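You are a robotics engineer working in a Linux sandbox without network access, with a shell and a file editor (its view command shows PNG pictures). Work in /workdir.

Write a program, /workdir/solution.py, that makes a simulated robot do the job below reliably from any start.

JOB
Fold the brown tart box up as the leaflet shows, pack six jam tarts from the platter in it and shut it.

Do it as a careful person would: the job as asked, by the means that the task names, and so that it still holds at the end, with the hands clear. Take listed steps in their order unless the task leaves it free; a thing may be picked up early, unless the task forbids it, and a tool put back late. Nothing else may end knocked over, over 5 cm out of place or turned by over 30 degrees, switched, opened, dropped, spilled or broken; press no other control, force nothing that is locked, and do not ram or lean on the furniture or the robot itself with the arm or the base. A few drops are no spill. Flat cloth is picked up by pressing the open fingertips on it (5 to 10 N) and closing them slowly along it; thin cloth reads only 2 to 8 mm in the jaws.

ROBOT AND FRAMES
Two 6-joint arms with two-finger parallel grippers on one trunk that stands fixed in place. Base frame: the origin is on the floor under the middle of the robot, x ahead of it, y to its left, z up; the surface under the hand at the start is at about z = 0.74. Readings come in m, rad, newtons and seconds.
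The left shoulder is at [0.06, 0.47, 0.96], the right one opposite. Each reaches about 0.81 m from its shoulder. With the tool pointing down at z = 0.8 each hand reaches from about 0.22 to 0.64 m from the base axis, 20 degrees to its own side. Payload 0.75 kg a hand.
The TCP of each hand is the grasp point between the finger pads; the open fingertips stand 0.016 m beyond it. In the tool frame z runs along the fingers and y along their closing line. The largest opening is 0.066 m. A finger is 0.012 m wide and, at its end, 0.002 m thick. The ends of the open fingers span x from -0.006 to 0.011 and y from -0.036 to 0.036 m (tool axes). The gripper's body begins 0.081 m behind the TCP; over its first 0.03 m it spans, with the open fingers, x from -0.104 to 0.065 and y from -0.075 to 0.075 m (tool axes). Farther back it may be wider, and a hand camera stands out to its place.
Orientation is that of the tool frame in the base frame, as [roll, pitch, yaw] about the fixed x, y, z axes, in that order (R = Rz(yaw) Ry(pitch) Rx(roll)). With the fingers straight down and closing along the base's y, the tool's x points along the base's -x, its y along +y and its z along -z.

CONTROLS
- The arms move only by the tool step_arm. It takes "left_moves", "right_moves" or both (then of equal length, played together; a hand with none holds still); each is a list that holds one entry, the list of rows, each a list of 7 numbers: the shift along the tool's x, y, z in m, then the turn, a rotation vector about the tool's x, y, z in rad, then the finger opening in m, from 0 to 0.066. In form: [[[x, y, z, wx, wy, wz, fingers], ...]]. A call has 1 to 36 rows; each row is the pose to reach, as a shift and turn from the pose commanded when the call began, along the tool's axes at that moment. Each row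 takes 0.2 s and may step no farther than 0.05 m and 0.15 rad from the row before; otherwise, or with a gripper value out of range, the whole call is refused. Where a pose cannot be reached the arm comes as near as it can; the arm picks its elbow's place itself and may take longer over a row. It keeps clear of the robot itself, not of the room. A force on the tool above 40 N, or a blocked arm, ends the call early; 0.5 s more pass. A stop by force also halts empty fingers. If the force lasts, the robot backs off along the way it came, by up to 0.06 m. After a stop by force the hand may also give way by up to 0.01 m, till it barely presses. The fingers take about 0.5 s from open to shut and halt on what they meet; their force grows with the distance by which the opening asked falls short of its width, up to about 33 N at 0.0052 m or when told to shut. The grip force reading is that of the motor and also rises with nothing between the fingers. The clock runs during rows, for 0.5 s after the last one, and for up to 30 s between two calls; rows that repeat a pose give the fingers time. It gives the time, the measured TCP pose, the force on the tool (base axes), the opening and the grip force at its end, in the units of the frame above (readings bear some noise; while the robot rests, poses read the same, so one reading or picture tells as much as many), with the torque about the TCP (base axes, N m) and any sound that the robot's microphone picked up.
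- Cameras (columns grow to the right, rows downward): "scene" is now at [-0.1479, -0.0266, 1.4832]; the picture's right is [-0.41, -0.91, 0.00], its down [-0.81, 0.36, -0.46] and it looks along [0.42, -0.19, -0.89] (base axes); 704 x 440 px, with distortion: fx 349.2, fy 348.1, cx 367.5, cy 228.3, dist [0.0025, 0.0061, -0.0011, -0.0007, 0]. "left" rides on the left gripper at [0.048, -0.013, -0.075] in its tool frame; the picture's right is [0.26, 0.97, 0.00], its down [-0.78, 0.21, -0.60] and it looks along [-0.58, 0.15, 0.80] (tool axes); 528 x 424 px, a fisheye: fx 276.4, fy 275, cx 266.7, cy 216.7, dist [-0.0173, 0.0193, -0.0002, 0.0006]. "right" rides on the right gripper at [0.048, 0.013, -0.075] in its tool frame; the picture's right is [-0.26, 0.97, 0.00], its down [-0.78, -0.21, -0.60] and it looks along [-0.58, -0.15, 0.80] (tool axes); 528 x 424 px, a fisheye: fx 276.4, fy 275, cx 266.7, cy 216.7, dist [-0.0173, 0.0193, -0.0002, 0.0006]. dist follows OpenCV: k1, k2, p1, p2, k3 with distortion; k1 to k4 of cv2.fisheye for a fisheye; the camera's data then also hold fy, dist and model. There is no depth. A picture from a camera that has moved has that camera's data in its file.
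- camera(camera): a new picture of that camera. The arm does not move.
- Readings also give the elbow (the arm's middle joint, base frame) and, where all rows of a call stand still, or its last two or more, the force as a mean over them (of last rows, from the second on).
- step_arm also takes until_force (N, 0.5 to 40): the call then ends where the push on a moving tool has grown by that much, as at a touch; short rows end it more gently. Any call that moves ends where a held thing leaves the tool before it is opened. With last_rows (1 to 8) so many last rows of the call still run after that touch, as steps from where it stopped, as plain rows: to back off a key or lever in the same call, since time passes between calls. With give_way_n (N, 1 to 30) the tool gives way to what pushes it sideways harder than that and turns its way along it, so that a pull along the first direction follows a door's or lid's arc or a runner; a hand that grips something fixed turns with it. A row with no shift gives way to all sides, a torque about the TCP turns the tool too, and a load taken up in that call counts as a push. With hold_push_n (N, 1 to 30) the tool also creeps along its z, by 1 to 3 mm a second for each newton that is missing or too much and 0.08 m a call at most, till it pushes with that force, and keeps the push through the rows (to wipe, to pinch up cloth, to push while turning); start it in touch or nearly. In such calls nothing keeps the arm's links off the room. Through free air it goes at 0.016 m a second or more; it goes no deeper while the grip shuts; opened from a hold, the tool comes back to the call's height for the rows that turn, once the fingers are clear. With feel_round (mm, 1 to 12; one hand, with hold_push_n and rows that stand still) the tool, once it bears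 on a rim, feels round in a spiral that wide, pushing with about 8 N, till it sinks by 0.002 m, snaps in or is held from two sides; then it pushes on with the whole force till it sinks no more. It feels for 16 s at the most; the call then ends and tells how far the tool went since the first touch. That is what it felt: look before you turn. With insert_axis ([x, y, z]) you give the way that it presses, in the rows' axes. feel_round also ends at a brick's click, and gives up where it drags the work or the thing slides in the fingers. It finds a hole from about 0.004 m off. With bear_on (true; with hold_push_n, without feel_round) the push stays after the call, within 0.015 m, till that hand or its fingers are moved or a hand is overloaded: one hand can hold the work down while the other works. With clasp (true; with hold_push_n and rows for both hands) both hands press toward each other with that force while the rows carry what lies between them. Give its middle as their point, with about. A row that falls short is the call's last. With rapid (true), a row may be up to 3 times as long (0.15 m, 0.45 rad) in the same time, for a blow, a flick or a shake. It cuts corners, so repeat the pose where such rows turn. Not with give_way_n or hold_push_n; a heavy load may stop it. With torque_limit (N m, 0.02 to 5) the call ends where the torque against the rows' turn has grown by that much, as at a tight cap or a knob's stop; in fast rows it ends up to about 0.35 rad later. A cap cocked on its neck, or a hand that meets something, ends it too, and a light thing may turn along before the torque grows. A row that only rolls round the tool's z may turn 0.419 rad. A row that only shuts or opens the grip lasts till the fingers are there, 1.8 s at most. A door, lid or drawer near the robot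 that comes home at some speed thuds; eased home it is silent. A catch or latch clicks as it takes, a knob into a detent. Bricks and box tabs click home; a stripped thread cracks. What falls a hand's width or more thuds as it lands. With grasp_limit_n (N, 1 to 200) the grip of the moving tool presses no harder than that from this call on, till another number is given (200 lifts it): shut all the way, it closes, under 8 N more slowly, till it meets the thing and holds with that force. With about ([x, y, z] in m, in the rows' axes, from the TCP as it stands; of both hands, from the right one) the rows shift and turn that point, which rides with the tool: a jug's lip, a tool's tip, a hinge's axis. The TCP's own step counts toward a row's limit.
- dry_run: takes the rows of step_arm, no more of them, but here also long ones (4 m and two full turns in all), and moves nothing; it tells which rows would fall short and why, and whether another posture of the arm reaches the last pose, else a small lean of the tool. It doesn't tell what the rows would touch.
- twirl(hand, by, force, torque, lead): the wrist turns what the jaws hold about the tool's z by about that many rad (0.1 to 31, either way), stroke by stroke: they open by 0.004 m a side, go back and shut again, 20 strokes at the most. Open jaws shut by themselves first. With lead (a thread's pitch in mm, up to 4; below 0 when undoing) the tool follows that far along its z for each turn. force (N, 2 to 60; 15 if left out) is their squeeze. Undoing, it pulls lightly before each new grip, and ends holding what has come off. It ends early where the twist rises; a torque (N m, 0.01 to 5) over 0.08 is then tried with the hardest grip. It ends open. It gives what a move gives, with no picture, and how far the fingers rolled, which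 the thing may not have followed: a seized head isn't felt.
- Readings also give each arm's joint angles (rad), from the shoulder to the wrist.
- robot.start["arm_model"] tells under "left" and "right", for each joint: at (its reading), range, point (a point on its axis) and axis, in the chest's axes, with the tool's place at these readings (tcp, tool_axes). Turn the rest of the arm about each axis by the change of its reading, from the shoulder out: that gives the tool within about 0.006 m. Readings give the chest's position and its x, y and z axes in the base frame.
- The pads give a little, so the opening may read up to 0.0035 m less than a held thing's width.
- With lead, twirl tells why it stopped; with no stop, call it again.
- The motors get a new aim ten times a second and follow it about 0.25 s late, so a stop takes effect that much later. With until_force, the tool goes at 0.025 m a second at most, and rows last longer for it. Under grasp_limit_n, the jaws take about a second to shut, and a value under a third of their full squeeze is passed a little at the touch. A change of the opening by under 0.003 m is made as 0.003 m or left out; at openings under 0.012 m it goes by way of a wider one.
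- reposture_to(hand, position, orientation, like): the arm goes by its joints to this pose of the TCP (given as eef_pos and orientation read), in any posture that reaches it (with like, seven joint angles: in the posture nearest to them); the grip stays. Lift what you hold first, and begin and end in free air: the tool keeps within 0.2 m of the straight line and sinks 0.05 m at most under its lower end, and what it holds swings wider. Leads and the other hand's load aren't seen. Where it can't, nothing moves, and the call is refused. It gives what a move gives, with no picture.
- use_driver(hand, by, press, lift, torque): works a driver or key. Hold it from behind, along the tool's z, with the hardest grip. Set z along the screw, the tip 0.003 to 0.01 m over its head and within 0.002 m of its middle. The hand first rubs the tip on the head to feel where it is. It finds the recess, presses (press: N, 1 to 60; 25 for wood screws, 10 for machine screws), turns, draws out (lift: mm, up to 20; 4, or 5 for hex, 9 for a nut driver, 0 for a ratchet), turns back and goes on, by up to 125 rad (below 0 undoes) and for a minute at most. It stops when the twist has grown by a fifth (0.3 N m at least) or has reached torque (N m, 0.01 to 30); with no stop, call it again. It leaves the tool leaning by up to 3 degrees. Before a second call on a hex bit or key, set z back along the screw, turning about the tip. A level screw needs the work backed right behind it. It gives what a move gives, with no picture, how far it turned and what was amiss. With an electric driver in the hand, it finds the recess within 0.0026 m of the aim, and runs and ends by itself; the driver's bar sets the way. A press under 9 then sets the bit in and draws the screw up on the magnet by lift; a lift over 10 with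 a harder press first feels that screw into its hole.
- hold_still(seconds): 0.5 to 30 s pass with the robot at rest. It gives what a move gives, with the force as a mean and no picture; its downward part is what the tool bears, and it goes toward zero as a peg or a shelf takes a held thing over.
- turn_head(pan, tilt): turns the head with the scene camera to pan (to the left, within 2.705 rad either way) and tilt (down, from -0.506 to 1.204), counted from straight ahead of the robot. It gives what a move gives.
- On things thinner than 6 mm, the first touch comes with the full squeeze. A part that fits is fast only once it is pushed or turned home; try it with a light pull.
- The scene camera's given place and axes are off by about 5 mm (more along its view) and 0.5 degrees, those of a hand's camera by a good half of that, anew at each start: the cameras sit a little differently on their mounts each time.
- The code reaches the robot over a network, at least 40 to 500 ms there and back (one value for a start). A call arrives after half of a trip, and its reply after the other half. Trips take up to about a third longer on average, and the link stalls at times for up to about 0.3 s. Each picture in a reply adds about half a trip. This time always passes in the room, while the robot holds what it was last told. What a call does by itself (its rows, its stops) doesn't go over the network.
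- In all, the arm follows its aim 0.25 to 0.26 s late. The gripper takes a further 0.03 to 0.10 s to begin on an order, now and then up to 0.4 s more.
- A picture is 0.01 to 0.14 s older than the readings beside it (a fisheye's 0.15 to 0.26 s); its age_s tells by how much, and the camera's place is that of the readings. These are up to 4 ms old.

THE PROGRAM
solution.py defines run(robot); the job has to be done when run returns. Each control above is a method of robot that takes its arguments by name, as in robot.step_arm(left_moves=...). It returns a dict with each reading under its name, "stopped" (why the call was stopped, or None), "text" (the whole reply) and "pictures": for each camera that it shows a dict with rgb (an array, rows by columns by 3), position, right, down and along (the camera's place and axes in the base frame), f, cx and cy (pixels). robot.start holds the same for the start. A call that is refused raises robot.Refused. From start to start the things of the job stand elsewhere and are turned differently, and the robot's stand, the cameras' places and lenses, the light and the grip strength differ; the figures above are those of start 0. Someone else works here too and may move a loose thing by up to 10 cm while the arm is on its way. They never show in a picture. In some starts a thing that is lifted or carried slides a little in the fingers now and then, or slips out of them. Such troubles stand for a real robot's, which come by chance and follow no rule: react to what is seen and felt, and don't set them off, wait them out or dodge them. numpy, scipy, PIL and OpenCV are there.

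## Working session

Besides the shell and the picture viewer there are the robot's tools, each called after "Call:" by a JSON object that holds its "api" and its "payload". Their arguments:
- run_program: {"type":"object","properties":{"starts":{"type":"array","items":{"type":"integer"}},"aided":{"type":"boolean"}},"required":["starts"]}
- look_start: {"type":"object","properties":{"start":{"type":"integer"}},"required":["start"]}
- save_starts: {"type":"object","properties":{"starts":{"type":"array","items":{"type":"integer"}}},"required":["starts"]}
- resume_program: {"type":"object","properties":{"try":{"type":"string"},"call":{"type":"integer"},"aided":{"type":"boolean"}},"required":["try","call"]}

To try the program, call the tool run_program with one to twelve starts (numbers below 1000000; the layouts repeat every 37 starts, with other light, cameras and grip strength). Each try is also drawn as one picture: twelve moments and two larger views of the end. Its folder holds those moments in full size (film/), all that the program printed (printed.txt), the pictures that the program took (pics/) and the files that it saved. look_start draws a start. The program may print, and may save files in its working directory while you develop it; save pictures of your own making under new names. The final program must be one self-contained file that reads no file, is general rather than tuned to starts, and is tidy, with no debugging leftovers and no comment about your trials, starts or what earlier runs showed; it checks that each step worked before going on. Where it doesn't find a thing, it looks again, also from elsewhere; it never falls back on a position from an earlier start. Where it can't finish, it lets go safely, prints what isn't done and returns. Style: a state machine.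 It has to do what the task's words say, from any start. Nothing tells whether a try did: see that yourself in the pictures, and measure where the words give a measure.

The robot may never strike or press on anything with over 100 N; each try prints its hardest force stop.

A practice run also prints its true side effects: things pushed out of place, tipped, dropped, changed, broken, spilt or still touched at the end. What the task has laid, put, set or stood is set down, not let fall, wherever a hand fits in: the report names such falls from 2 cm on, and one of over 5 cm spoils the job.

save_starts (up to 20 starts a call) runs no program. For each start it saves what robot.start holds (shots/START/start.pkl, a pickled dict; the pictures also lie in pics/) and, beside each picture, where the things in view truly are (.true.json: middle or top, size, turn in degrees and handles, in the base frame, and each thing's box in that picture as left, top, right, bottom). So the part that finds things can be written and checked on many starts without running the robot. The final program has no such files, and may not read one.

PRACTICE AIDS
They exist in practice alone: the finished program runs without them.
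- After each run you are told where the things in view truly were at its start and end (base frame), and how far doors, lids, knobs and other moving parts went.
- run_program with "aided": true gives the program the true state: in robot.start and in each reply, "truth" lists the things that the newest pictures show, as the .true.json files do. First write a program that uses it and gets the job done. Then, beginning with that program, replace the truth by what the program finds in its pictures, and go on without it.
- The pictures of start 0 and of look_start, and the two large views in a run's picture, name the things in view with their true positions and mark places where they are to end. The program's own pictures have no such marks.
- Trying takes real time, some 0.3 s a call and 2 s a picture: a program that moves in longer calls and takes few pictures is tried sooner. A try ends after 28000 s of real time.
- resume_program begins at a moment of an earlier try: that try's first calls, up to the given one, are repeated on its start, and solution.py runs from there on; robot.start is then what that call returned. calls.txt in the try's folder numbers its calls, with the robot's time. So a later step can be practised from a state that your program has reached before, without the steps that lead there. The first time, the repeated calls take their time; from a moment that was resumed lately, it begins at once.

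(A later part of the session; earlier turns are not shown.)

```bash
cd /workdir/dev && cat ops2.py
```

```text
from ops import *
WALL_Y=(FRONT_Y+FRONT_Y-6.8)/2
def front_hold(x,z,width,side=0,**o):
    return Hold((x,WALL_Y,z),rot(side*DEG*EY)@-EZ,EY,width,**o)
def tip_up(sc,most=85):
    op=front_hold(0,22,34);shut=front_hold(0,22,9.8,grip=0)
    def at(a): return shut.swung((0,BACK_Y,1.5),a*DEG*EX).moved(min(2,a/5)*EZ)
    w=Work(sc,'right',[op.drawn_back(70),op,at(most/2),at(most)])
    w.approach(op.drawn_back(70));w.do([op]+[shut]*4,rest=1);note(w,'grip',True)
    w.do([at(a) for a in steps(0,most/2,5)],rest=1);note(w,'half','scene')
    w.do([at(a) for a in steps(most/2,most,5)],rest=1);note(w,'most','scene')
    w.do([at(a) for a in steps(most,0,6)],rest=1);note(w,'down','scene')
    w.do([op]*3+[op.drawn_back(70)],rest=2)
    guess(sc,'back',40,10);guess(sc,'lid',0,5);sc.estimate.loosen_box(.008,.03);sc.check_box('scene')
def on_panel(name,angles,point,along,closing,width,**o):
    r,t=panel_poses(HALF_CARD*EZ,np.eye(3),{k:v*DEG for k,v in angles.items()})[name]
    return Hold(t/MM+r@point,r@along,r@closing,width,**o)
def wing_hold(s,back,lid,angle,lean,width,out=0,r=27,depth=12,**o):
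    name=('far' if s>0 else 'near')+' wing'
    along=np.array([-s*np.sin(lean*DEG),np.cos(lean*DEG),0])
    return on_panel(name,{'back':back,'lid':lid,name:angle},np.array([s*(WING_X+r),-322+depth,0])-out*along,along,EZ,width,**o)
def sweep2(sc,sx,sy,pin,path,back,rest):
    n=('far' if sx>0 else 'near')+(' front ear' if sy>0 else ' back ear')
    def H(s,**o): return corner_hold(sx,sy,*s,pin=pin,**o)
    w=Work(sc,'right',[H(path[0],z=80)]+[H(s) for s in path[::2]+path[-1:]])
    w.approach(H(path[0],z=80,push=0));w.arrive(H(path[0],z=8,push=0));note(w,'in',True)
    w.do([H(path[0],z=4,push=0),H(path[0])]+[H(s) for s in path],rest=2);note(w,'end',True)
    w.do([H(s) for s in back]+[H(back[-1],push=PIN/2),H(back[-1],z=6,push=0),H(back[-1],z=80,push=0)],rest=1)
    guess(sc,n,rest,8);sc.estimate.loosen_box(.005,.02);sc.check_box('right')
def tip2(sc,s,most,y=50,lean=10):
    shut=side_hold(sc,s,y,lean,3,grip=0);op=side_hold(sc,s,y,lean,24)
    def at(a): return shut.swung((0,BACK_Y,1.5),a*DEG*EX).moved(min(2,a/5)*EZ)
    w=Work(sc,'right',[op.drawn_back(70),op,at(most/2),at(most)])
    w.approach(op.drawn_back(70));w.do([op]+[shut]*4,rest=1);note(w,'grip',True)
    w.do([at(a) for a in steps(0,most/2,5)],rest=1);note(w,'half','scene')
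    w.do([at(a) for a in steps(most/2,most,5)],rest=1);note(w,'most','scene')
    w.do([at(a) for a in steps(most,0,6)],rest=1);note(w,'down','scene')
    w.do([op]*3+[op.drawn_back(70)],rest=2)
    guess(sc,'back',38,10);guess(sc,'lid',0,6);sc.estimate.loosen_box(.008,.03);sc.check_box('scene')
def pitch2(sc,s,end,most,push=16,lean=-15,y=76,r=17):
    y=end*y;piv=(0,FRONT_Y if end>0 else BACK_Y,1.5)
    shut=side_hold(sc,s,y,end*lean,3,r,grip=0);op=side_hold(sc,s,y,end*lean,24,r)
    def at(a): return shut.swung(piv,-end*a*DEG*EX).pushing(push*min(1,a/15))
    w=Work(sc,'right',[op.drawn_back(70),op,at(most/2),at(most)])
    w.approach(op.drawn_back(70));w.do([op]+[shut]*4,rest=1);note(w,'grip',True)
    w.do([at(a) for a in steps(0,most/3,5)],rest=1);note(w,'third',True)
    w.do([at(a) for a in steps(most/3,most*2/3,5)],rest=1);note(w,'2/3',True)
    w.do([at(a) for a in steps(most*2/3,most,5)],rest=1);note(w,'most',True)
    w.do([at(a) for a in steps(most,0,6)],rest=1);note(w,'down',True)
    w.do([op]*3+[op.drawn_back(70)],rest=2)
    guess(sc,'front' if end>0 else 'back',25 if end>0 else 42,10);sc.estimate.loosen_box(.008,.03);sc.check_box('right')
def pitch3(sc,s,most,y=0,lean=8,r=17):
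    shut=side_hold(sc,s,y,lean,3,r,grip=0);op=side_hold(sc,s,y,lean,24,r)
    def at(a): return shut.swung((0,BACK_Y,1.5),a*DEG*EX).moved(np.interp(a,(0,15,65,80),(0,3,3,0))*EZ).pushing(np.interp(a,(68,82),(0,22)))
    w=Work(sc,'right',[op.drawn_back(70),op,at(most/2),at(most)])
    w.approach(op.drawn_back(70));w.do([op]+[shut]*4,rest=1);note(w,'grip',True)
    w.do([at(a) for a in steps(0,most/3,5)],rest=1);note(w,'third','scene')
    w.do([at(a) for a in steps(most/3,most*2/3,5)],rest=1);note(w,'2/3','scene')
    w.do([at(a) for a in steps(most*2/3,most,5)],rest=1);note(w,'most','scene')
    w.do([at(a) for a in steps(most,0,6)],rest=1);note(w,'down','scene')
    w.do([op]*3+[op.drawn_back(70)],rest=2)
    guess(sc,'back',42,10);guess(sc,'lid',0,6);sc.estimate.loosen_box(.008,.03);sc.check_box('right')
def ear_hold(sc,s,end,lean,width,side=None,r=30,height=18,**o):
    n='far' if s>0 else 'near';ear=n+(' front ear' if end>0 else ' back ear');e=sc.estimate
    A={n+' side':e.angle(n+' side')/DEG if side is None else side,ear:e.angle(ear)/DEG}
    return on_panel(ear,A,np.array([s*(SIDE_X+height),end*(EAR_Y+r),0]),np.array([-s*np.cos(lean*DEG),-end*np.sin(lean*DEG),0]),EZ,width,**o)
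def pitch4(sc,s,most,lean):
    op=ear_hold(sc,s,1,lean,24);shut0=ear_hold(sc,s,1,lean,3,grip=0);shut=ear_hold(sc,s,1,lean,3,side=80,grip=0)
    def at(a): return shut.swung((0,BACK_Y,1.5),a*DEG*EX).moved(np.interp(a,(0,15,65,80),(0,2,2,0))*EZ).pushing(np.interp(a,(68,82),(0,16)))
    w=Work(sc,'right',[op.drawn_back(70),op,at(most/2),at(most)])
    w.approach(op.drawn_back(70));w.do([op]+[shut0]*4,rest=1);note(w,'grip',True)
    w.do([at(a) for a in steps(0,most/3,5)],rest=1);note(w,'third','scene')
    w.do([at(a) for a in steps(most/3,most*2/3,5)],rest=1);note(w,'2/3','scene')
    w.do([at(a) for a in steps(most*2/3,most,5)],rest=1);note(w,'most','scene')
    w.do([at(a) for a in steps(most,0,6)],rest=1);note(w,'down','scene')
    w.do([op]*3+[op.drawn_back(70)],rest=2)
    guess(sc,'back',42,10);guess(sc,'lid',0,6);sc.estimate.loosen_box(.008,.03);sc.check_box('right')
def press_hold(z,push=0,x=-40,u=14,out=28,side=15):
    along=-unit(np.array([-np.tan(side*DEG),np.tan(out*DEG),1]))
    return Hold((x,FRONT_Y+u,z),along,EX,30,push=push)
def twist_wing(sc,s,lean,most,up,lid=None):
    e=sc.estimate;n=('far' if s>0 else 'near')+' wing'
    b,l,a0=[e.angle(k)/DEG for k in ('back','lid',n)];lid=l if lid is None else lid
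    def G(b,l,a,**o): return wing_hold(s,b,l,a,lean,3,grip=0,**o)
    op=wing_hold(s,b,l,a0,lean,28)
    w=Work(sc,'right',[op.drawn_back(50),op]+[G(up,lid,a) for a in np.linspace(a0,most,6)])
    w.approach(op.drawn_back(50))
    b,l,a0=[e.angle(k)/DEG for k in ('back','lid',n)];op=wing_hold(s,b,l,a0,lean,28)
    w.arrive(op);note(w,'open',True)
    w.do([G(b,l,a0)]*4,rest=1);note(w,'grip',True)
    w.do([G(b+(up-b)*t,l+(lid-l)*t,a0) for t in np.linspace(0,1,9)[1:]],rest=1);note(w,'up',True)
    last=a0
    for m in (90,130,140,most):
        w.do([G(up,lid,a) for a in steps(last,m,6)],rest=1);note(w,str(m),True);last=m
    w.do([G(up,lid,a) for a in steps(most,80,7)],rest=1);note(w,'80',True)
    w.do([G(up+(b-up)*t,lid+(l-lid)*t,80) for t in np.linspace(0,1,9)[1:]])
    op=wing_hold(s,b,l,80,lean,28)
    w.do([op]*3+[op.drawn_back(50)],rest=2)
    guess(sc,n,80,6);guess(sc,'back',b,6);guess(sc,'lid',l,6);sc.check_box('right')
def now(sc): return {k:sc.estimate.angle(k)/DEG for k in FOLDS}
def between(A,B,size=6):
    n=max(1,int(np.ceil(sum(abs(B[k]-A[k]) for k in B)/size)))
    return [{**A,**{k:A[k]+(B[k]-A[k])*i/n for k in B}} for i in range(1,n+1)]
def vee_hold(sc,s,side,angle,extra=0,r=34,d=34,height=26):
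    n='far' if s>0 else 'near'
    P=panel_poses(HALF_CARD*EZ,np.eye(3),{n+' side':side*DEG,n+' back ear':angle*DEG})
    def at(name,y): return P[name][1]/MM+P[name][0]@[s*(SIDE_X+height),y,-1.5]
    a,b=at(n+' side',-EAR_Y+d),at(n+' back ear',-EAR_Y-r)
    up=P[n+' side'][0]@[s,0,0];apex=at(n+' side',-EAR_Y);c=unit(b-a)
    across=cross(up,c);across*=np.sign(across@(apex-a))
    return Hold((a+b)/2+10*across,-up,c,min(66,np.linalg.norm(b-a)+extra))
def squeeze_ear(sc,s,most=163):
    n='far' if s>0 else 'near';e=sc.estimate
    def H(a,x=0): return vee_hold(sc,s,min(85,now(sc)[n+' side']+5),a,x)
    a0=now(sc)[n+' back ear']
    w=Work(sc,'right',[H(a0,12).drawn_back(55),H(a0,12),H(120),H(most)])
    w.approach(H(a0,12).drawn_back(55));a0=now(sc)[n+' back ear'];w.arrive(H(a0,12));note(w,'in',True)
    w.do([H(a,-2) for a in steps(a0,115,5)],rest=1);note(w,'115',True)
    w.do([H(a,np.interp(a,(140,most),(-2,0))) for a in steps(115,most,5)],rest=2);note(w,'most',True)
    w.do([H(a) for a in steps(most,85,8)]+[H(85,14),H(85,14).drawn_back(55)],rest=1)
    guess(sc,n+' back ear',88,5);guess(sc,n+' side',now(sc)[n+' side'],3);e.loosen_box(.005,.02);sc.check_box('right')
def fold_held(sc,panel,point,along,keys,show=True):
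    def G(A,width=3,grip=0): return on_panel(panel,A,np.array(point,float),np.array(along,float),EZ,width,grip=grip)
    def plan(A):
        out=[]
        for k in keys: out.append(between(A,k));A=out[-1][-1]
        return out
    A=now(sc);op=G(A,28,28)
    w=Work(sc,'right',[op.drawn_back(50),op]+[G(B) for leg in plan(A) for B in leg[::-4][::-1]])
    w.approach(op.drawn_back(50));A=now(sc);op=G(A,28,28)
    w.arrive(op);note(w,'open',True)
    w.do([G(A)]*4,rest=1);note(w,'grip',True)
    for leg,k in zip(plan(A),keys):
        w.do([G(B) for B in leg],rest=1);note(w,str(k),True)
    B=leg[-1];op=G(B,28,28)
    w.do([op]*3+[op.drawn_back(50)],rest=2)
    for k in set().union(*keys): guess(sc,k,B[k],7)
    sc.estimate.loosen_box(.004,.015);sc.check_box('right')
def twist(sc,s,lean=10,most=130,up=45):
    n=('far' if s>0 else 'near')+' wing';b=now(sc)['back']
    fold_held(sc,n,(s*(WING_X+26),-310,0),(-s*np.sin(lean*DEG),np.cos(lean*DEG),0),[{'back':up},{n:70},{n:most},{n:70},{'back':b}])
def press_over2(sc,seam,length,angle,most,rho=25,inset=40):
    P=np.array([-inset,3.])
    def at(a,push=PIN,z=3.5,extra=0):
        tip=rho*d2(a)+1.5*d2(a-90)+[0,1.5]-P
        lean=np.degrees(np.arctan2(tip[1],tip[0]));lean=min(lean,np.interp(a,(70,120),(4,36)))
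        E=length*d2(a)+1.5*d2(a-90)+[0,1.5]-P
        wd=E@d2(lean) if a<90+lean else tip@d2(lean)
        return seam.hold(-inset,z,lean,min(66,wd+extra),push=push)
    w=Work(sc,'right',[at(angle,0,75,9),at(angle,extra=9),at(120),at(most)])
    w.approach(at(angle,0,75,9));w.arrive(at(angle,0,8,9));note(w,'in',True)
    w.do([at(angle,0,4,9)]+[at(angle,extra=9)]*2+[at(a) for a in steps(angle,125,5)],rest=1);note(w,'125',True)
    w.do([at(a) for a in steps(125,most,4)],rest=2);note(w,'most',True)
    w.do([at(a) for a in steps(most,85,7)]+[at(85,PIN/2,extra=9),at(85,0,6,9),at(85,0,75,9)],rest=1)
```

```bash
cd /workdir/dev && cat ops.py
```

```text
from ex import *
def pinch_outline(seam,length,inset,most):
    width=min(66,length+inset+5)
    return [seam.hold(-inset,z,lean,width) for z,lean in ((70,0),(3.5,-3),(3.5,most/2),(3.5,most))]
def pinch(sc,seam,length,angle,inset,most,squeeze,gap=1.2,late=5):
    w=Work(sc,'right',pinch_outline(seam,length,inset,most))
    span=inset+length*np.cos(angle*DEG)+1.5*np.sin(angle*DEG);wide=min(66,span+5);lean=(gap-3)/wide/DEG
    def pinned(lean,width,grip=None,push=PIN,z=3.5): return seam.hold(-inset,z,lean,width,grip=grip,push=push)
    w.approach(pinned(0,wide,push=0,z=70));w.arrive(pinned(lean,wide,push=0,z=7))
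    w.do([pinned(lean,wide,push=0,z=4)]+[pinned(lean,wide)]*3+[pinned(lean,span,span-8)]*6,squeeze);note(w,'grip span %.1f'%span)
    held=w.width
    ok=w.do([pinned(a,held-max(a,0)*.08,held-11) for a in steps(lean,24,3.5)],squeeze);note(w,'24',True);held=w.width;lean=24
    if ok:
        ok=w.do([pinned(a,held-(a-24)*.15,held-12) for a in steps(24,most,4)],late,rest=1);note(w,'top',True);held=w.width;lean=most
    if ok:
        inset=-(w.fingertip(-1)-seam.origin)@seam.out
        w.do([pinned(a,held,held-9) for a in steps(most,most-20,6)],late);lean=most-20
    w.do([pinned(lean,held+3,push=PIN/2),pinned(lean,held+6,push=0,z=6),pinned(lean,min(66,held+12),push=0,z=15),pinned(lean,min(66,held+12),push=0,z=65)],late,rest=1)
def lift_ear(sc,s):
    n='far' if s>0 else 'near'
    pinch(sc,Seam(s*114,-EAR_Y,-EY),51.4,0,8,38,5);guess(sc,n+' back ear',18,6);sc.check_box('right')
def fold_over(sc,seam,length,angle,most):
    wide=length*np.cos(angle*DEG)+14
    w=Work(sc,'right',[seam.hold(-3,70,0,wide),seam.hold(-3,5,0,wide),seam.on_flap(115,20,3),seam.on_flap(most,15,3)])
    w.approach(seam.hold(-3,70,0,wide));w.arrive(seam.hold(-3,5.5,0,wide))
    edge=length*np.cos(angle*DEG);depth=length*np.sin(angle*DEG)-4;r=length-depth-4
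    w.do([seam.hold(-3+1.5*t,5.5+(r-5.5)*t*t,0,wide+(3-wide)*t,grip=max(0,wide+(-3-wide)*t)) for t in np.linspace(0,1,9)[1:]],rest=2);note(w,'clamp r %.1f'%r,True)
    r=w.fingertip()[2]-1.5-7
    w.do([seam.on_flap(a,r,3,grip=0) for a in steps(90,most-6,5)],rest=1);note(w,'most-6',True)
    w.do([seam.on_flap(a,r,3,grip=0) for a in steps(most-6,most,2)],rest=1);note(w,'most',True)
    w.do([seam.on_flap(a,r+5,3,grip=0) for a in steps(most,82,6.5)]+[seam.on_flap(82,r+5,22)]*3+[seam.on_flap(82,75,22)],rest=1)
def raise_side(sc,s):
    n='far' if s>0 else 'near';e=sc.estimate
    for k in range(3):
        ang=e.angle(n+' side')/DEG
        if ang>29: break
        if ang<8: pinch(sc,Seam(s*SIDE_X,-106,s*EX),41.6,ang,12,38,10)
        else: pinch(sc,Seam(s*SIDE_X,-70,s*EX),43.5,ang,12,40,10)
        guess(sc,n+' side',ang+18,9);guess(sc,n+' back ear',e.angle(n+' back ear')/DEG,5);e.loosen_box(.006,.02);sc.check_box('right');save(sc)
    fold_over(sc,Seam(s*SIDE_X,-98,s*EX),43.5,e.angle(n+' side')/DEG,137)
    guess(sc,n+' side',80,5);guess(sc,n+' back ear',10,7);sc.estimate.loosen_box(.008,.03);sc.check_box('right')

def corner_hold(sx,sy,tip,lean,z=3.5,push=PIN,pin=(30,-30)):
    reach=np.array([-sx*(tip[0]-pin[0]),sy*(tip[1]-pin[1]),0.])
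    return Seam(sx*(SIDE_X-pin[0]),sy*(EAR_Y+pin[1]),unit(reach)).hold(0,z,lean,min(66,np.linalg.norm(reach)),push=push)
SWEEP=[((-24,7),4),((-17,16),4),((-9,23),4),((0,27),4),((9,27),4),((17,23),5),((24,16),5),((29,8),6),((32,0),7),((34,-7),8),((35,-13),9),((35,-18),10),((34,-22),11)]
def sweep_ear(sc,sx,sy):
    n=('far' if sx>0 else 'near')+(' front ear' if sy>0 else ' back ear')
    H=[corner_hold(sx,sy,*s) for s in SWEEP]
    w=Work(sc,'right',[corner_hold(sx,sy,*SWEEP[0],z=80)]+H[::3])
    w.approach(corner_hold(sx,sy,*SWEEP[0],z=80,push=0));w.arrive(corner_hold(sx,sy,*SWEEP[0],z=8,push=0));note(w,'in',True)
    w.do([corner_hold(sx,sy,*SWEEP[0],z=4,push=0),H[0]]+H[:7]);note(w,'mid',True)
    w.do(H[7:],rest=2);note(w,'end',True)
    last=((27,30),5)
    w.do([corner_hold(sx,sy,*s) for s in (((33,-10),9),((31,4),7),((29,18),6),last)]+[corner_hold(sx,sy,*last,push=PIN/2),corner_hold(sx,sy,*last,z=6,push=0),corner_hold(sx,sy,*last,z=80,push=0)],rest=1)
    guess(sc,n,68,8);sc.estimate.loosen_box(.005,.02);sc.check_box('right')

def pin_hold(y=-25,lean=0,z=3.5,push=PIN,x=0,width=60):
    return Hold((x,y,z),rot(lean*DEG*EX)@-EZ,EX,width,push=push)
def drag(sc,xy,yaw):
    e=sc.estimate;f=sc.frame;shift=np.r_[(np.array(xy)-e.origin[:2]),0]@f[1]/MM;turn=wrap(yaw-e.yaw)
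    n=int(max(np.linalg.norm(shift)/15,abs(turn)/.06))+1
    H=[pin_hold(0).swung((0,0,0),turn*t*EZ).moved(shift*t) for t in np.linspace(0,1,n+1)]
    w=Work(sc,'right',[H[0].moved(80*EZ),H[0],H[-1]])
    w.approach(H[0].moved(80*EZ).pushing(0),look=False)
    w.do([H[0].moved(8*EZ).pushing(0),H[0].moved(1*EZ).pushing(0),H[0]]+[h.pushing(np.r_[unit(shift)[:2]*7,-21]) for h in H+H[-1:]]+[H[-1].pushing(PIN/2),H[-1].moved(5*EZ).pushing(0),H[-1].moved(110*EZ).pushing(0)],rest=2)
    e.put_box(xy,yaw,.008,.03);sc.check_box('right')
def side_hold(sc,s,y,lean,width,r=17,**o):
    a=sc.estimate.angle(('far' if s>0 else 'near')+' side');up=np.cos(a)*s*EX+np.sin(a)*EZ
    return Hold(np.array([s*SIDE_X,y,1.5])+r*up,-(np.cos(lean*DEG)*up+np.sin(lean*DEG)*EY),cross(up,EY),width,**o)
def pitch(sc,s,end,most,push=16,lean=-15):
    y=end*76;piv=(0,FRONT_Y if end>0 else BACK_Y,1.5)
    shut=side_hold(sc,s,y,end*lean,3,grip=0);op=side_hold(sc,s,y,end*lean,24)
    def at(a): return shut.swung(piv,-end*a*DEG*EX).pushing(push*min(1,a/15))
    w=Work(sc,'right',[op.drawn_back(70),op,at(most/2),at(most)])
    w.approach(op.drawn_back(70));w.do([op]+[shut]*4,rest=1);note(w,'grip',True)
    w.do([at(a) for a in steps(0,most/2,5)],rest=1);note(w,'half','scene')
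    w.do([at(a) for a in steps(most/2,most,5)],rest=1);note(w,'most','scene')
    w.do([at(a) for a in steps(most,0,6)]+[op]*3+[op.drawn_back(70)],rest=2)
    guess(sc,'front' if end>0 else 'back',25,10);sc.estimate.loosen_box(.008,.03);sc.check_box('right')

def roll_hold(u,z,out,width,grip=None,x=-40,side=15,push=0):
    """The left hand's inner pad end at u beyond the front crease."""
    along=-unit(np.array([-np.tan(side*DEG),np.tan(out*DEG),1]))
    return Hold((x,FRONT_Y+u,z+1.5),along,rot(-out*DEG*EX)@EY,width,finger=-1,grip=grip,push=push)
def table(rows,size=12):
    rows=np.array(rows,float);out=[rows[0]]
    for a,b in zip(rows,rows[1:]):
        n=int(np.ceil(np.hypot(*(b-a)[:2])/size));out+=[a+(b-a)*k/n for k in range(1,n+1)]
    return out
RAISE=[(82,45,20,0),(64,48,20,0),(26,70,18,8),(-7,72,14,24)]
ROLL=[(-7,72,14,24),(-28,58,10,36),(-32,41,6,42),(-27,26,6,34),(-18,17,6,23)]
def pin_floor(sc):
    pin=pin_hold(-42,22,x=-5,z=4.5)
    r=Work(sc,'right',[pin.moved(80*EZ),pin])
    r.approach(pin.moved(70*EZ).pushing(0),look=False)
    r.do([pin.moved(8*EZ).pushing(0),pin.moved(EZ).pushing(0),pin,pin,pin],rest=1);note(r,'pin');return r,pin
def unpin(r,pin): r.do([pin.pushing(PIN/2),pin.moved(5*EZ).pushing(0),pin.moved(110*EZ).pushing(0)],rest=1)
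def roll_front(sc):
    e=sc.estimate;rig=sc.rig
    r,pin=pin_floor(sc)
    w=Work(sc,'left',[roll_hold(95,110,20,0)]+[roll_hold(*k) for k in RAISE+ROLL])
    w.approach(roll_hold(95,110,20,0));w.arrive(roll_hold(*RAISE[0]));note(w,'start',True)
    w.do([roll_hold(*k) for k in table(RAISE)],rest=1);note(w,'raised',True)
    T=table(ROLL,8)
    w.do([roll_hold(*k) for k in T[:5]],rest=1);note(w,'over',True)
    w.do([roll_hold(*k) for k in T[5:8]],rest=1);note(w,'level',True)
    w.do([roll_hold(*k) for k in T[8:]],rest=1);note(w,'down',True)
    w.do([roll_hold(-12,15,6,16,10)]+[roll_hold(-8.3,14,6,9.8,0)]*4,rest=1);note(w,'squeeze',True)
    w.do([roll_hold(-8.3,14,a,9.8,0) for a in (3,0)],rest=1);note(w,'lean',True)
    w.do([roll_hold(-20,14,6,30)]*3+[roll_hold(-20,110,6,30)],rest=2)
    for k in ('front','top','inner'): guess(sc,k,90,3)
    note(w,'free',True);unpin(r,pin);note(w,'scene','scene');save(sc)

def press_over(sc,seam,length,most,hand='right'):
    inset=length-3
    tip=seam.toward(most)*(.66*length)+1.5*seam.toward(most-90)+inset*seam.out-1.5*EZ
    w1=np.linalg.norm(tip);l1=np.arctan2(tip[2],tip@seam.out)/DEG;w0=min(66,inset+25);wm=inset*1.22
    def pinned(lean,width,grip=None,push=PIN,z=3.5): return seam.hold(-inset,z,lean,width,grip=grip,push=push)
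    w=Work(sc,hand,[pinned(0,w0,z=75),pinned(0,w0),pinned(l1,wm),pinned(l1,w1)])
    w.approach(pinned(0,w0,push=0,z=75),look=False);w.arrive(pinned(0,w0,push=0,z=8))
    lean_in=[pinned(l1*t,w0+(wm-w0)*t) for t in np.linspace(0,1,7)]
    w.do([pinned(0,w0,push=0,z=4),lean_in[0]]+lean_in);note(w,'leant',True)
    w.do([pinned(l1,a,a-1.5) for a in steps(wm,w1,4)],rest=2);note(w,'pressed %.1f %.1f'%(l1,w1),True)
    w.do([pinned(l1,a) for a in steps(w1,wm,8)]+lean_in[::-1]+[pinned(0,w0,push=PIN/2),pinned(0,w0,push=0,z=6),pinned(0,w0,push=0,z=90)],rest=2)

def chain_hold(t1,t2,t3,out,force,rho=33,lead=0,x=-53,width=None,grip=None):
    d=lambda a: np.array([np.cos(a*DEG),np.sin(a*DEG)])
    tot=t1+t2+t3;P=43*d(t1)+6.8*d(t1+t2)+rho*d(tot)+(1.5+lead)*d(tot-90)
    P[0]+=3*np.clip((180-tot)/50,0,1)
    if width is None: width=np.clip(6-P[0],0,66)
    n=d(tot+90)*force
    return roll_hold(P[0],P[1],out,width,grip,x=x,push=np.array([0,n[0],n[1]]))
def blend(rows,size=9):
    rows=np.array(rows,float);out=[rows[0]]
    for a,b in zip(rows,rows[1:]):
        n=int(np.ceil(abs((b-a)[:3].sum())/size));out+=[a+(b-a)*k/n for k in range(1,n+1)]
    return out
def roll2(sc):
    e=sc.estimate;rig=sc.rig
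    r,pin=pin_floor(sc)
    t=[e.angle(k)/DEG for k in ('front','top','inner')]
    K=[(*t,16,0),(72,42,5,14,2),(85,52,8,12,4),(88,70,12,9,7),(90,75,30,6,10),(90,80,55,6,10),(90,85,75,6,8)]
    first=chain_hold(*K[0],lead=10)
    w=Work(sc,'left',[first.moved(50*EZ)]+[chain_hold(*k) for k in K])
    w.approach(first.moved(50*EZ));w.arrive(first);note(w,'start',True)
    w.do([chain_hold(*k) for k in blend(K[:3])],rest=1);note(w,'145',True)
    for i in (2,3,4,5):
        w.do([chain_hold(*k) for k in blend(K[i:i+2])],rest=1);note(w,'%d'%sum(K[i+1][:3]),True)
    w.do([roll_hold(-12,13,6,16,10,x=-53)]+[roll_hold(-8.3,12,6,9.8,0,x=-53)]*4,rest=1);note(w,'squeeze',True)
    w.do([roll_hold(-8.3,12,a,9.8,0,x=-53) for a in (3,0)],rest=1);note(w,'lean',True)
    w.do([roll_hold(-20,14,6,30,x=-53)]*3+[roll_hold(-20,110,6,30,x=-53)],rest=2)
    for k in ('front','top','inner'): guess(sc,k,90,3)
    note(w,'free',True);unpin(r,pin);note(w,'scene','scene');save(sc)

def curl(sc,x=-15,out=20,most=143,low=3,hand='right'):
    f=sc.estimate.angle('front')/DEG;seam=Seam(x,FRONT_Y,EY);length=41.3
    c=seam.point(0,1.5)+49.8*seam.toward(f)
    tip=c+4*seam.toward(f)+3.5*seam.toward(f+90);rel=f+out
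    wide=(length-4)*np.cos(rel*DEG)+5*np.sin(rel*DEG)+9
    def grip(angle,crease,r,width,**o): return Hold(crease+r*seam.toward(angle),-seam.toward(angle),seam.toward(angle-90),width,**o)
    first=Hold(tip,-seam.toward(90-out),seam.toward(-out),wide,finger=-1)
    r=length-(length-4)*np.sin(rel*DEG)-2
    down=seam.point(49.8,low-1.5)
    w=Work(sc,hand,[first.drawn_back(50),first,grip(90,c,r,3),grip(most,down,r,3)])
    w.approach(first.drawn_back(50));w.arrive(first);note(w,'start r %.1f'%r,True)
    end=c+r*seam.toward(90-out)
    w.do([Hold(tip+(end-1.5*seam.toward(-out)-tip)*t*t,-seam.toward(90-out),seam.toward(-out),wide+(3-wide)*t,finger=-1,grip=max(0,wide+(-3-wide)*t)) for t in np.linspace(0,1,8)[1:]],rest=2);note(w,'clamp',True)
    w.do([grip(90-out+(10+out)*t,c+(down-c)*t,r,3,grip=0,push=12*t) for t in np.linspace(0,1,7)[1:]],rest=1);note(w,'100',True)
    w.do([grip(a,down,r,3,grip=0,push=12) for a in steps(100,most,5)],rest=1);note(w,'most',True)
    up=seam.point(46,14)
    w.do([grip(most+(105-most)*t,down+(up-down)*t*t,r,3,grip=0) for t in np.linspace(0,1,7)[1:]]+[grip(105,up,r,22)]*3+[grip(105,up,80,22)],rest=1)
    guess(sc,'front',15,5);guess(sc,'top',15,12);guess(sc,'inner',70,12);sc.estimate.loosen_box(.008,.03);sc.check_box(hand)

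def d2(a): return np.array([np.cos(a*DEG),np.sin(a*DEG)])
def straddle(P,out,width,finger,force=(0,0),x=-53,grip=None):
    side=np.interp(out,(5,30),(28,5))
    closing=rot(-out*DEG*EX)@EY
    along=-(np.cos(side*DEG)*(rot(-out*DEG*EX)@EZ)-np.sin(side*DEG)*EX)
    return Hold((x,FRONT_Y+P[0],P[1]+1.5),along,closing,width,finger=finger,grip=grip,push=np.array([0,*force],float))
def lift_hold(f,out=30,width=66,gap=0,force=3):
    P=np.interp(f,(14,60,88),(46,42,40))*d2(f-np.interp(f,(14,60),(7,2.2)))+[gap,0]
    return straddle(P,out,width,1,force*d2(f+90))
def tuck_hold(t1,t2,t3,out,force,rho=33,lead=0,grip=None):
    tot=t1+t2+t3;P=43*d2(t1)+6.8*d2(t1+t2)+rho*d2(tot)+(1.5+lead)*d2(tot-90)
    P[0]+=2*np.clip((180-tot)/20,0,1)
    n=d2(t1-90);w=(2-P@n)/(d2(-out)@n)
    return straddle(P,out,w,-1,force*d2(tot+90),grip=grip)
def roll3(sc):
    e=sc.estimate;rig=sc.rig
    f,t2,t3=[e.angle(k)/DEG for k in ('front','top','inner')]
    K=[(86,t2+2,t3+2,32,0),(86,20,76,22,5),(87,45,80,14,7),(88,70,82,8,7),(90,85,88,5,5)]
    first=lift_hold(f,gap=14,force=0)
    L=[lift_hold(a) for a in steps(f,86,7)]
    plan=[first.moved(70*EZ),first]+L[::3]+[tuck_hold(*k) for k in K]
    r,pin=pin_floor(sc)
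    why('left',plan,sc.frame,sc.obstacles+[TABLE],sc.other_arm('left'))
    w=Work(sc,'left',plan)
    w.approach(first.moved(70*EZ));w.arrive(first);note(w,'start',True)
    w.do([lift_hold(f)]+L,rest=1);note(w,'raised',True)
    w.do([lift_hold(86,36,66),lift_hold(86,38,52),lift_hold(86,38,41),tuck_hold(*K[0])],rest=1);note(w,'land',True)
    for i in range(4):
        w.do([tuck_hold(*k) for k in blend(K[i:i+2],7)[1:]],rest=1);note(w,'%d'%sum(K[i+1][:3]),True)
    w.do([straddle((-8.3,11),3,9.8,-1,grip=0)]*4,rest=1);note(w,'squeeze',True)
    w.do([straddle((-20,14),6,30,-1)]*3+[straddle((-20,110),6,30,-1)],rest=2)
    note(w,'free',True);unpin(r,pin);note(w,'scene','scene');save(sc)

def notch_hold(t1,t2,t3,rho,out,force,width,lead=0):
    tot=t1+t2+t3;P=43*d2(t1)+6.8*d2(t1+t2)+rho*d2(tot)+(1.5+lead)*d2(tot-90)
    P[0]+=2*np.clip((180-tot)/20,0,1)
    return straddle(P,out,width,-1,force*d2(min(tot+90,max(tot+60,270))))
def roll4(sc):
    e=sc.estimate;rig=sc.rig
    f,t2,t3=[e.angle(k)/DEG for k in ('front','top','inner')]
    K=[(f,t2,t3,15,25,0,17),(60,1,78,15,25,3,17),(76,2,88,16,25,4,18),(87,3,95,18,22,5,21),(88,8,105,26,16,8,30),(88,25,108,30,12,9,29),(89,55,100,32,7,9,23),(90,85,88,33,5,7,14)]
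    first=notch_hold(*K[0],lead=12)
    plan=[first.moved(50*EZ),first]+[notch_hold(*k) for k in K]
    r,pin=pin_floor(sc)
    w=Work(sc,'left',plan)
    w.approach(first.moved(50*EZ));w.arrive(first);note(w,'start',True)
    w.do([notch_hold(*k) for k in blend(K[:3],8)],10,rest=1);note(w,'166',True)
    for i in range(2,7):
        w.do([notch_hold(*k) for k in blend(K[i:i+2],6)[1:]],10,rest=1);note(w,'%d'%sum(K[i+1][:3]),True)
    w.do([straddle((-8.3,11),3,9.8,-1,grip=0)]*4,rest=1);note(w,'squeeze',True)
    w.do([straddle((-20,14),6,30,-1)]*3,rest=2);note(w,'open',True)
    w.do([straddle((-20,110),6,30,-1)],rest=2)
    note(w,'free',True);unpin(r,pin);note(w,'scene','scene');save(sc)

def flatten(sc,seam,length,angle,most,hand='right',lean=42,depth=12):
    r=length-depth
    def tip(a,width,push=0,lean=lean):
        return Hold(seam.point(0,1.5)+r*seam.toward(a)+1.5*seam.toward(a-90),-seam.toward(90+lean),seam.toward(lean),width,finger=1,push=push)
    down=np.array([0,0,-1.])
    w=Work(sc,hand,[seam.on_flap(angle,r+50,22),seam.on_flap(angle,r,22),seam.on_flap(90+lean,r,3),tip(most,11)])
    w.approach(seam.on_flap(angle,r+50,22));w.arrive(seam.on_flap(angle,r,22))
    w.do([seam.on_flap(angle,r,3,grip=0)]*4,rest=1);note(w,'grip',True)
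    w.do([seam.on_flap(a,r,3,grip=0,push=down*np.interp(a,(90,120),(2,8))) for a in steps(angle,90+lean,6)],rest=1);note(w,'leant',True)
    w.do([tip(a,np.interp(a,(90+lean,140,most),(6,8,11)),down*7) for a in steps(90+lean,most,4)],rest=2);note(w,'pressed',True)
    w.do([tip(a,12) for a in steps(most,90+lean,9)]+[seam.on_flap(a,r+2,np.interp(a,(90,90+lean),(24,12))) for a in steps(90+lean,90,7)]+[seam.on_flap(90,r+55,24)],rest=1)

def stick_hold(t1,t2,t3,out,force,rho=30,lead=0,gap=0.5):
    tot=t1+t2+t3;P=43*d2(t1)+6.8*d2(t1+t2)+rho*d2(tot)+(1.5+lead)*d2(tot-90)
    P[0]+=2*np.clip((180-tot)/20,0,1)
    n=d2(t1-90);w=min(36,(1.5+gap-P@n)/(d2(-out)@n)) if t1>55 else 30
    return straddle(P,out,w,-1,force*d2(min(tot+90,max(tot+60,270))))
def roll5(sc):
    e=sc.estimate;rig=sc.rig
    f,t2,t3=[e.angle(k)/DEG for k in ('front','top','inner')]
    K=[(f,t2,t3,36,0),(60,1,84,36,2),(74,1,90,32,3),(83,1,94,24,4),(84,3,112,18,7),(86,22,112,13,9),(88,50,104,8,9),(90,85,88,5,7)]
    first=stick_hold(*K[0],lead=12)
    plan=[first.moved(50*EZ),first]+[stick_hold(*k) for k in K]
    r,pin=pin_floor(sc)
    w=Work(sc,'left',plan)
    w.approach(first.moved(50*EZ));w.arrive(first);note(w,'start',True)
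    w.do([stick_hold(*k) for k in blend(K[:3],8)],10,rest=1);note(w,'165',True)
    for i in range(2,7):
        w.do([stick_hold(*k) for k in blend(K[i:i+2],6)[1:]],10,rest=1);note(w,'%d'%sum(K[i+1][:3]),True)
    w.do([straddle((-8.3,13),3,9.8,-1,grip=0)]*4,rest=1);note(w,'squeeze',True)
    w.do([straddle((-20,14),6,30,-1)]*3,rest=2);note(w,'open',True)
    w.do([straddle((-20,110),6,30,-1)],rest=2)
    note(w,'free',True);unpin(r,pin);note(w,'scene','scene');save(sc)

def wall_hold(x,y,z,lean,width,**o):
    return Hold((x,y,z),rot(lean*DEG*EX)@-EZ,EX,width,**o)
def hold_side(sc,y=-35,lean=18,s=-1):
    op=wall_hold(s*(SIDE_X+6),y,14,lean,32);up=wall_hold(s*SIDE_X,y,14,lean,3,grip=0)
    r=Work(sc,'right',[op.drawn_back(70),op,up])
    r.approach(op.drawn_back(70),look=False);r.do([op,wall_hold(s*(SIDE_X+3),y,14,lean,14),up,up,up,up,up.pushing(27),up.pushing(27)],rest=1);note(r,'held',True)
    guess(sc,'near side' if s<0 else 'far side',90,2)
    return r,up,op
def let_side_go(r,up,op):
    r.do([up]+[op]*3+[op.drawn_back(70)],rest=1)
def raise_hold(f,out,width,r=43.5,force=3,gap=0,x=-53):
    return straddle(r*d2(f)+(1.5+gap)*d2(f-90),out,width,1,force*d2(f+90),x=x)
def roll6(sc):
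    e=sc.estimate;rig=sc.rig
    f,t2,t3=[e.angle(k)/DEG for k in ('front','top','inner')]
    K=[(90,1,72,32,1),(90,1,90,22,4),(90,3,112,16,7),(90,22,112,12,9),(90,50,104,8,9),(90,85,88,5,7)]
    R=[raise_hold(a,np.interp(a,(50,92),(42,37)),33) for a in steps(f,93,7)]
    first=raise_hold(f,42,33,force=0).moved((0,24,10))
    plan=[first.moved(50*EZ),first]+R[::3]+[stick_hold(*k) for k in K]
    held=hold_side(sc)
    why('left',plan,sc.frame,sc.obstacles+[TABLE],sc.other_arm('left'))
    w=Work(sc,'left',plan)
    w.approach(first.moved(50*EZ));w.arrive(first);note(w,'start',True)
    w.do([raise_hold(f,42,33,force=0).moved((0,12,4))]+R[:3],10,rest=1);note(w,'66',True)
    w.do(R[3:],10,rest=1);note(w,'raised',True)
    for i in range(5):
        w.do([stick_hold(*k) for k in blend(K[i:i+2],6)[i>0:]],10,rest=1);note(w,'%d'%sum(K[i+1][:3]),True)
    w.do([straddle((-8.3,13),3,9.8,-1,grip=0)]*4,rest=1);note(w,'squeeze',True)
    w.do([straddle((-20,14),6,30,-1)]*3,rest=2);note(w,'open',True)
    w.do([straddle((-20,110),6,30,-1)],rest=2)
    note(w,'free',True);let_side_go(*held);note(w,'scene','scene');save(sc)

def roof_hold(t2,t3,out,force,slack,rho=30,x=-53):
    tot=90+t2+t3;P=np.array([0,43.])+6.8*d2(90+t2)+rho*d2(tot)+1.5*d2(tot-90)
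    w=(1.5+slack-P[0])/np.cos(out*DEG)
    return straddle(P,out,w,-1,(0,-force),x=x)
def roll7(sc):
    e=sc.estimate;rig=sc.rig
    f,t2,t3=[e.angle(k)/DEG for k in ('front','top','inner')]
    K=[(1,68,38,2,2),(2,90,34,5,3),(10,115,24,8,4),(25,125,14,9,4),(60,112,5,9,2),(85,95,2,9,0)]
    R=[raise_hold(a,np.interp(a,(50,90),(42,38)),40,r=np.interp(a,(50,90),(43.5,39))) for a in steps(f,88,7)]
    first=raise_hold(f,42,40,force=0).moved((0,24,10))
    plan=[first.moved(50*EZ),first]+R[::3]+[roof_hold(*k) for k in K]
    held=hold_side(sc)
    w=Work(sc,'left',plan)
    w.approach(first.moved(50*EZ));w.arrive(first);note(w,'start',True)
    w.do([raise_hold(f,42,40,force=0).moved((0,12,4))]+R,10,rest=1);note(w,'raised',True);save(sc)
    for i in range(5):
        k0,k1=np.array(K[i],float),np.array(K[i+1],float)
        w.do([roof_hold(*(k0+(k1-k0)*t)) for t in np.linspace(0,1,5)[1:]],rest=1);note(w,'%d'%(90+sum(K[i+1][:2])),True)
    w.do([straddle((-8.3,13),2,9.8,-1,(0,-9),grip=0)]*4,rest=1);note(w,'squeeze',True)
    w.do([straddle((-8.3,10),2,9.8,-1,(0,-20),grip=0)]*2,rest=1);note(w,'press',True)
    w.do([straddle((-18,14),2,30,-1)]*3,rest=2);note(w,'open',True)
    w.do([straddle((-18,110),6,30,-1)],rest=2)
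    note(w,'free',True);let_side_go(*held);note(w,'scene','scene');save(sc)

def compass_hold(u,z,out,width,force,squeeze=0,x=-53):
    return straddle((u,z),out,width,1,(-force[0],-force[1]),x=x,grip=None if not squeeze else 0)
def mix(a,b,n): return [np.array(a,float)+(np.array(b,float)-np.array(a,float))*t for t in np.linspace(0,1,n+1)[1:]]
def C(k,squeeze=0): return compass_hold(*k[:4],k[4:6],squeeze)
def top_hold(z,push=0,x=75,u=-5,lean=14,side=15,twist=60):
    along=-unit(np.array([np.tan(side*DEG),-np.tan(lean*DEG),1]))
    return Hold((x,FRONT_Y+u,z),along,rot_z(twist*DEG)@EY,17,push=push)
```

```bash
cd /workdir && cut -c1-260 runs/086_start3/printed.txt | head -60; ls runs/086_start3 runs/086_start3/pics | head -80
```

```text
   look 244 0.77 [ 412.41 -185.79] -3.0 {'front': 16.1, 'top': 3.0, 'inner': 63.5, 'back': 26.7, 'far side': 62.4, 'far front ear': 66.8, 'far back ear': 78.0, 'near side': 70.1, 'near front ear': 65.5, 'near back ear': 76.3} | far back ear=79.7 far side=65.1 
250 391s in in [118.1 -66.   20.5] w 66.0 sq 0.1 F [-5. -1.  1.] far back ear=79.7 far side=65.1 back=27.3 lid=-1.4 near back ear=76.8 far front ear=66.9 near side=73.3 box=[0.409, -0.187] -3.0 tilt 0
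252 394s 115 in [113.8 -73.5  24.2] w 36.7 sq 0.3 F [-3. -1.  2.] far back ear=92.5 far side=65.1 back=27.1 lid=-1.4 near back ear=76.8 far front ear=66.9 near side=73.2 box=[0.406, -0.181] 0.0 tilt 0
254 398s most in [109.1 -74.   24.1] w 12.5 sq 0.3 F [-5. -3.  1.] far back ear=103.5 far side=67.0 back=26.7 lid=-1.6 near back ear=76.8 far front ear=66.9 near side=73.2 box=[0.4, -0.172] 3.0 tilt 0
   look 256 0.73 [ 404.03 -168.91] 3.8 {'front': 16.1, 'top': 3.0, 'inner': 63.6, 'back': 26.6, 'far side': 68.1, 'far front ear': 66.8, 'far back ear': 75.6, 'near side': 69.9, 'near front ear': 65.5, 'near back ear': 76.4} | far back ear=80.6 far side=67.0 b
   look 258 0.62 [ 401.47 -166.62] 3.9 {'front': 15.9, 'top': 2.8, 'inner': 64.2, 'back': 26.5, 'far side': 68.3, 'far front ear': 66.9, 'far back ear': 75.9, 'near side': 70.1, 'near front ear': 65.5, 'near back ear': 76.3} | near back ear=76.8 near side=73.2
261 410s in in [-115.2  -66.6   23.9] w 66.0 sq 0.0 F [ 0.  2. -1.] near back ear=76.8 near side=73.2 back=26.7 near wing=0.7 lid=-1.6 far back ear=80.6 near front ear=66.9 far side=67.0 box=[0.399, -0.171] 4.0 tilt 0
263 413s 115 in [-109.2  -73.8   25. ] w 37.0 sq 0.1 F [-2. -2.  1.] near back ear=96.8 near side=72.1 back=26.4 near wing=0.7 lid=-1.7 far back ear=80.4 near front ear=66.9 far side=67.0 box=[0.406, -0.163] 1.0 tilt 0
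265 416s most in [-106.   -75.3   25.4] w 13.0 sq 0.6 F [ 0. -0.  2.] near back ear=127.5 near side=67.2 back=26.2 near wing=0.7 lid=-1.8 far back ear=80.4 near front ear=66.8 far side=67.0 box=[0.411, -0.156] -2.0 tilt 0
   look 267 0.31 [ 401.47 -166.62] 3.9 {'front': 15.9, 'top': 2.8, 'inner': 64.2, 'back': 26.5, 'far side': 68.3, 'far front ear': 66.9, 'far back ear': 75.9, 'near side': 70.1, 'near front ear': 65.5, 'near back ear': 88.0} | near back ear=77.5 near wing=0.7 
== saved  at call 267
270 428s press in [-58.1 110.9   7.9] w 29.5 sq 0.1 F [-3.  4. 27.] near front ear=24.9 near back ear=77.3 front=14.3 top=0.6 near side=41.7 inner=64.6 near wing=0.7 back=25.3 box=[0.41, -0.155] -5.0 tilt 0
   look 273 0.27 [ 401.47 -166.62] 3.9 {'top': 2.8, 'inner': 64.2, 'back': 26.5, 'far side': 68.3, 'far front ear': 66.9, 'far back ear': 75.9, 'near side': 70.1, 'near front ear': 65.5, 'near back ear': 88.0} | near front ear=24.9 front=14.3 top=0.6 near side
279 444s open in [ 117.3 -294.4   82.2] w 27.5 sq 0.1 F [ 5. -2. -2.] near front ear=24.9 front=14.3 top=0.6 near side=41.6 inner=64.6 far front ear=66.9 box=[0.41, -0.156] -5.0 tilt 0
281 446s grip in [ 117.3 -288.7   94.6] w 0.0 sq 25.9 F [ 2. -0. -2.] near front ear=24.9 front=14.3 top=0.6 near side=41.6 inner=64.6 far front ear=66.9 box=[0.41, -0.156] -5.0 tilt 0
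283 448s {'back': 45} in [ 117.2 -247.8  149.1] w 0.0 sq 25.6 F [ 5. -1. -1.] near front ear=24.9 front=14.3 top=0.6 near side=41.6 inner=64.6 far front ear=66.9 box=[0.41, -0.156] -5.0 tilt 0
285 452s {'far wing': 70} in [ 100.5 -231.8  165.7] w 0.0 sq 25.8 F [ 4. -1. -0.] near front ear=24.9 front=14.3 top=0.6 near side=41.6 inner=64.6 far front ear=66.9 lid=-2.1 box=[0.41, -0.156] -6.0 tilt 0
287 455s {'far wing': 130} in [  74.8 -234.3  162.9] w 0.0 sq 25.3 F [ 3. -1. -0.] near front ear=24.9 front=14.3 top=0.6 near side=41.6 inner=64.6 lid=-2.1 box=[0.41, -0.156] -6.0 tilt 0
289 458s {'far wing': 70} in [ 101.6 -232.5  166.1] w 0.0 sq 25.5 F [-4.  1.  1.] near front ear=24.9 front=14.3 top=0.6 near side=41.6 inner=64.6 far front ear=66.9 lid=-2.1 box=[0.411, -0.156] -6.0 tilt 0
291 460s {'back': np.float64(26.483629357541382)} in [ 101.2 -279.1  115.9] w 0.0 sq 25.8 F [-3.  2.  1.] near front ear=24.9 front=14.3 top=0.6 near side=41.6 inner=64.6 far front ear=66.9 box=[0.411, -0.156] -6.0 tilt 0
   look 293 0.35 [ 401.47 -166.62] 3.9 {'top': 2.8, 'inner': 64.2, 'back': 26.5, 'far side': 68.3, 'far front ear': 66.9, 'far back ear': 75.9, 'far wing': 70.0, 'near side': 70.1, 'near front ear': 65.5, 'near back ear': 88.0} | near front ear=24.9 front=14.3
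== saved  at call 293
   look 295 0.26 [ 401.47 -166.62] 3.9 {'top': 2.8, 'inner': 64.2, 'back': 26.5, 'far side': 68.3, 'far front ear': 66.9, 'far back ear': 75.9, 'far wing': 70.0, 'near side': 70.1, 'near front ear': 65.5, 'near back ear': 88.0} | near front ear=24.9 front=14.3
298 472s open in [-117.6 -294.2   81.2] w 28.0 sq 0.2 F [ 1. -0.  1.] near front ear=24.9 front=14.3 top=0.6 near side=41.5 inner=64.6 near wing=0.6 lid=-2.1 far front ear=66.9 box=[0.411, -0.156] -6.0 tilt 0
300 474s grip in [-117.5 -288.4   92.6] w 2.5 sq 32.7 F [-0. -3.  1.] near front ear=24.8 flap=1.8 front=14.2 top=0.6 near side=42.3 inner=64.6 near wing=0.6 lid=-2.1 far front ear=66.9 box=[0.411, -0.156] -5.0 tilt 1
302 476s {'back': 45} in [-116.9 -254.1  149.1] w 2.5 sq 33.0 F [-0. -6.  4.] near front ear=24.9 flap=4.0 front=14.1 top=0.6 near side=45.1 inner=64.6 near wing=0.6 lid=2.2 box=[0.411, -0.156] -5.0 tilt 3
   ! 303 step_arm ['stopped in row 13 (right hand): the arm was blocked; the commanded pose is now the measured one']
Traceback (most recent call last):
  File "solution.py", line 12, in run
    twist(sc,-1);save(sc)
    ~~~~~^^^^^^^
  File "/workdir/dev/ops2.py", line 141, in twist
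    fold_held(sc,n,(s*(WING_X+26),-310,0),(-s*np.sin(lean*DEG),np.cos(lean*DEG),0),[{'back':up},{n:70},{n:most},{n:70},{'back':b}])
    ~~~~~~~~~^^^^^^^^^^^^^^^^^^^^^^^^^^^^^^^^^^^^^^^^^^^^^^^^^^^^^^^^^^^^^^^^^^^^^^^^^^^^^^^^^^^^^^^^^^^^^^^^^^^^^^^^^^^^^^^^^^^^^^
  File "/workdir/dev/ops2.py", line 134, in fold_held
    w.do([G(B) for B in leg],rest=1);note(w,str(k),True)
    ~~~~^^^^^^^^^^^^^^^^^^^^^^^^^^^^
  File "/workdir/dev/p6_work.py", line 140, in do
    raise Trouble(f"the {self.hand} hand was stopped ({stopped})")
lib.Trouble: the right hand was stopped (stopped in row 13 (right hand): the arm was blocked; the commanded pose is now the measured one)
runs/086_start3:
calls.txt
film
film.png
o244_loc.png
o256_loc.png
o258_loc.png
o267_loc.png
o273_loc.png
o293_loc.png
o295_loc.png
pics
printed.txt
solution.py
state_267.pkl
state_293.pkl

runs/086_start3/pics:
283_right.json
283_right.png
285_right.json
285_right.png
292_right.json
292_right.png
294_right.json
294_right.png
296_right.json
296_right.png
298_right.json
298_right.png
300_right.json
300_right.png
304_right.json
304_right.png
306_right.json
306_right.png
308_right.json
308_right.png
310_right.json
310_right.png
313_left.json
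313_left.png
317_right.json
317_right.png
323_right.json
323_right.png
325_right.json
325_right.png
327_right.json
327_right.png
329_right.json
329_right.png
331_right.json
331_right.png
334_right.json
334_right.png
336_right.json
336_right.png
338_right.json
338_right.png
340_right.json
340_right.png
343_right.json
343_right.png
345_right.json
345_right.png
347_right.json
347_right.png
```

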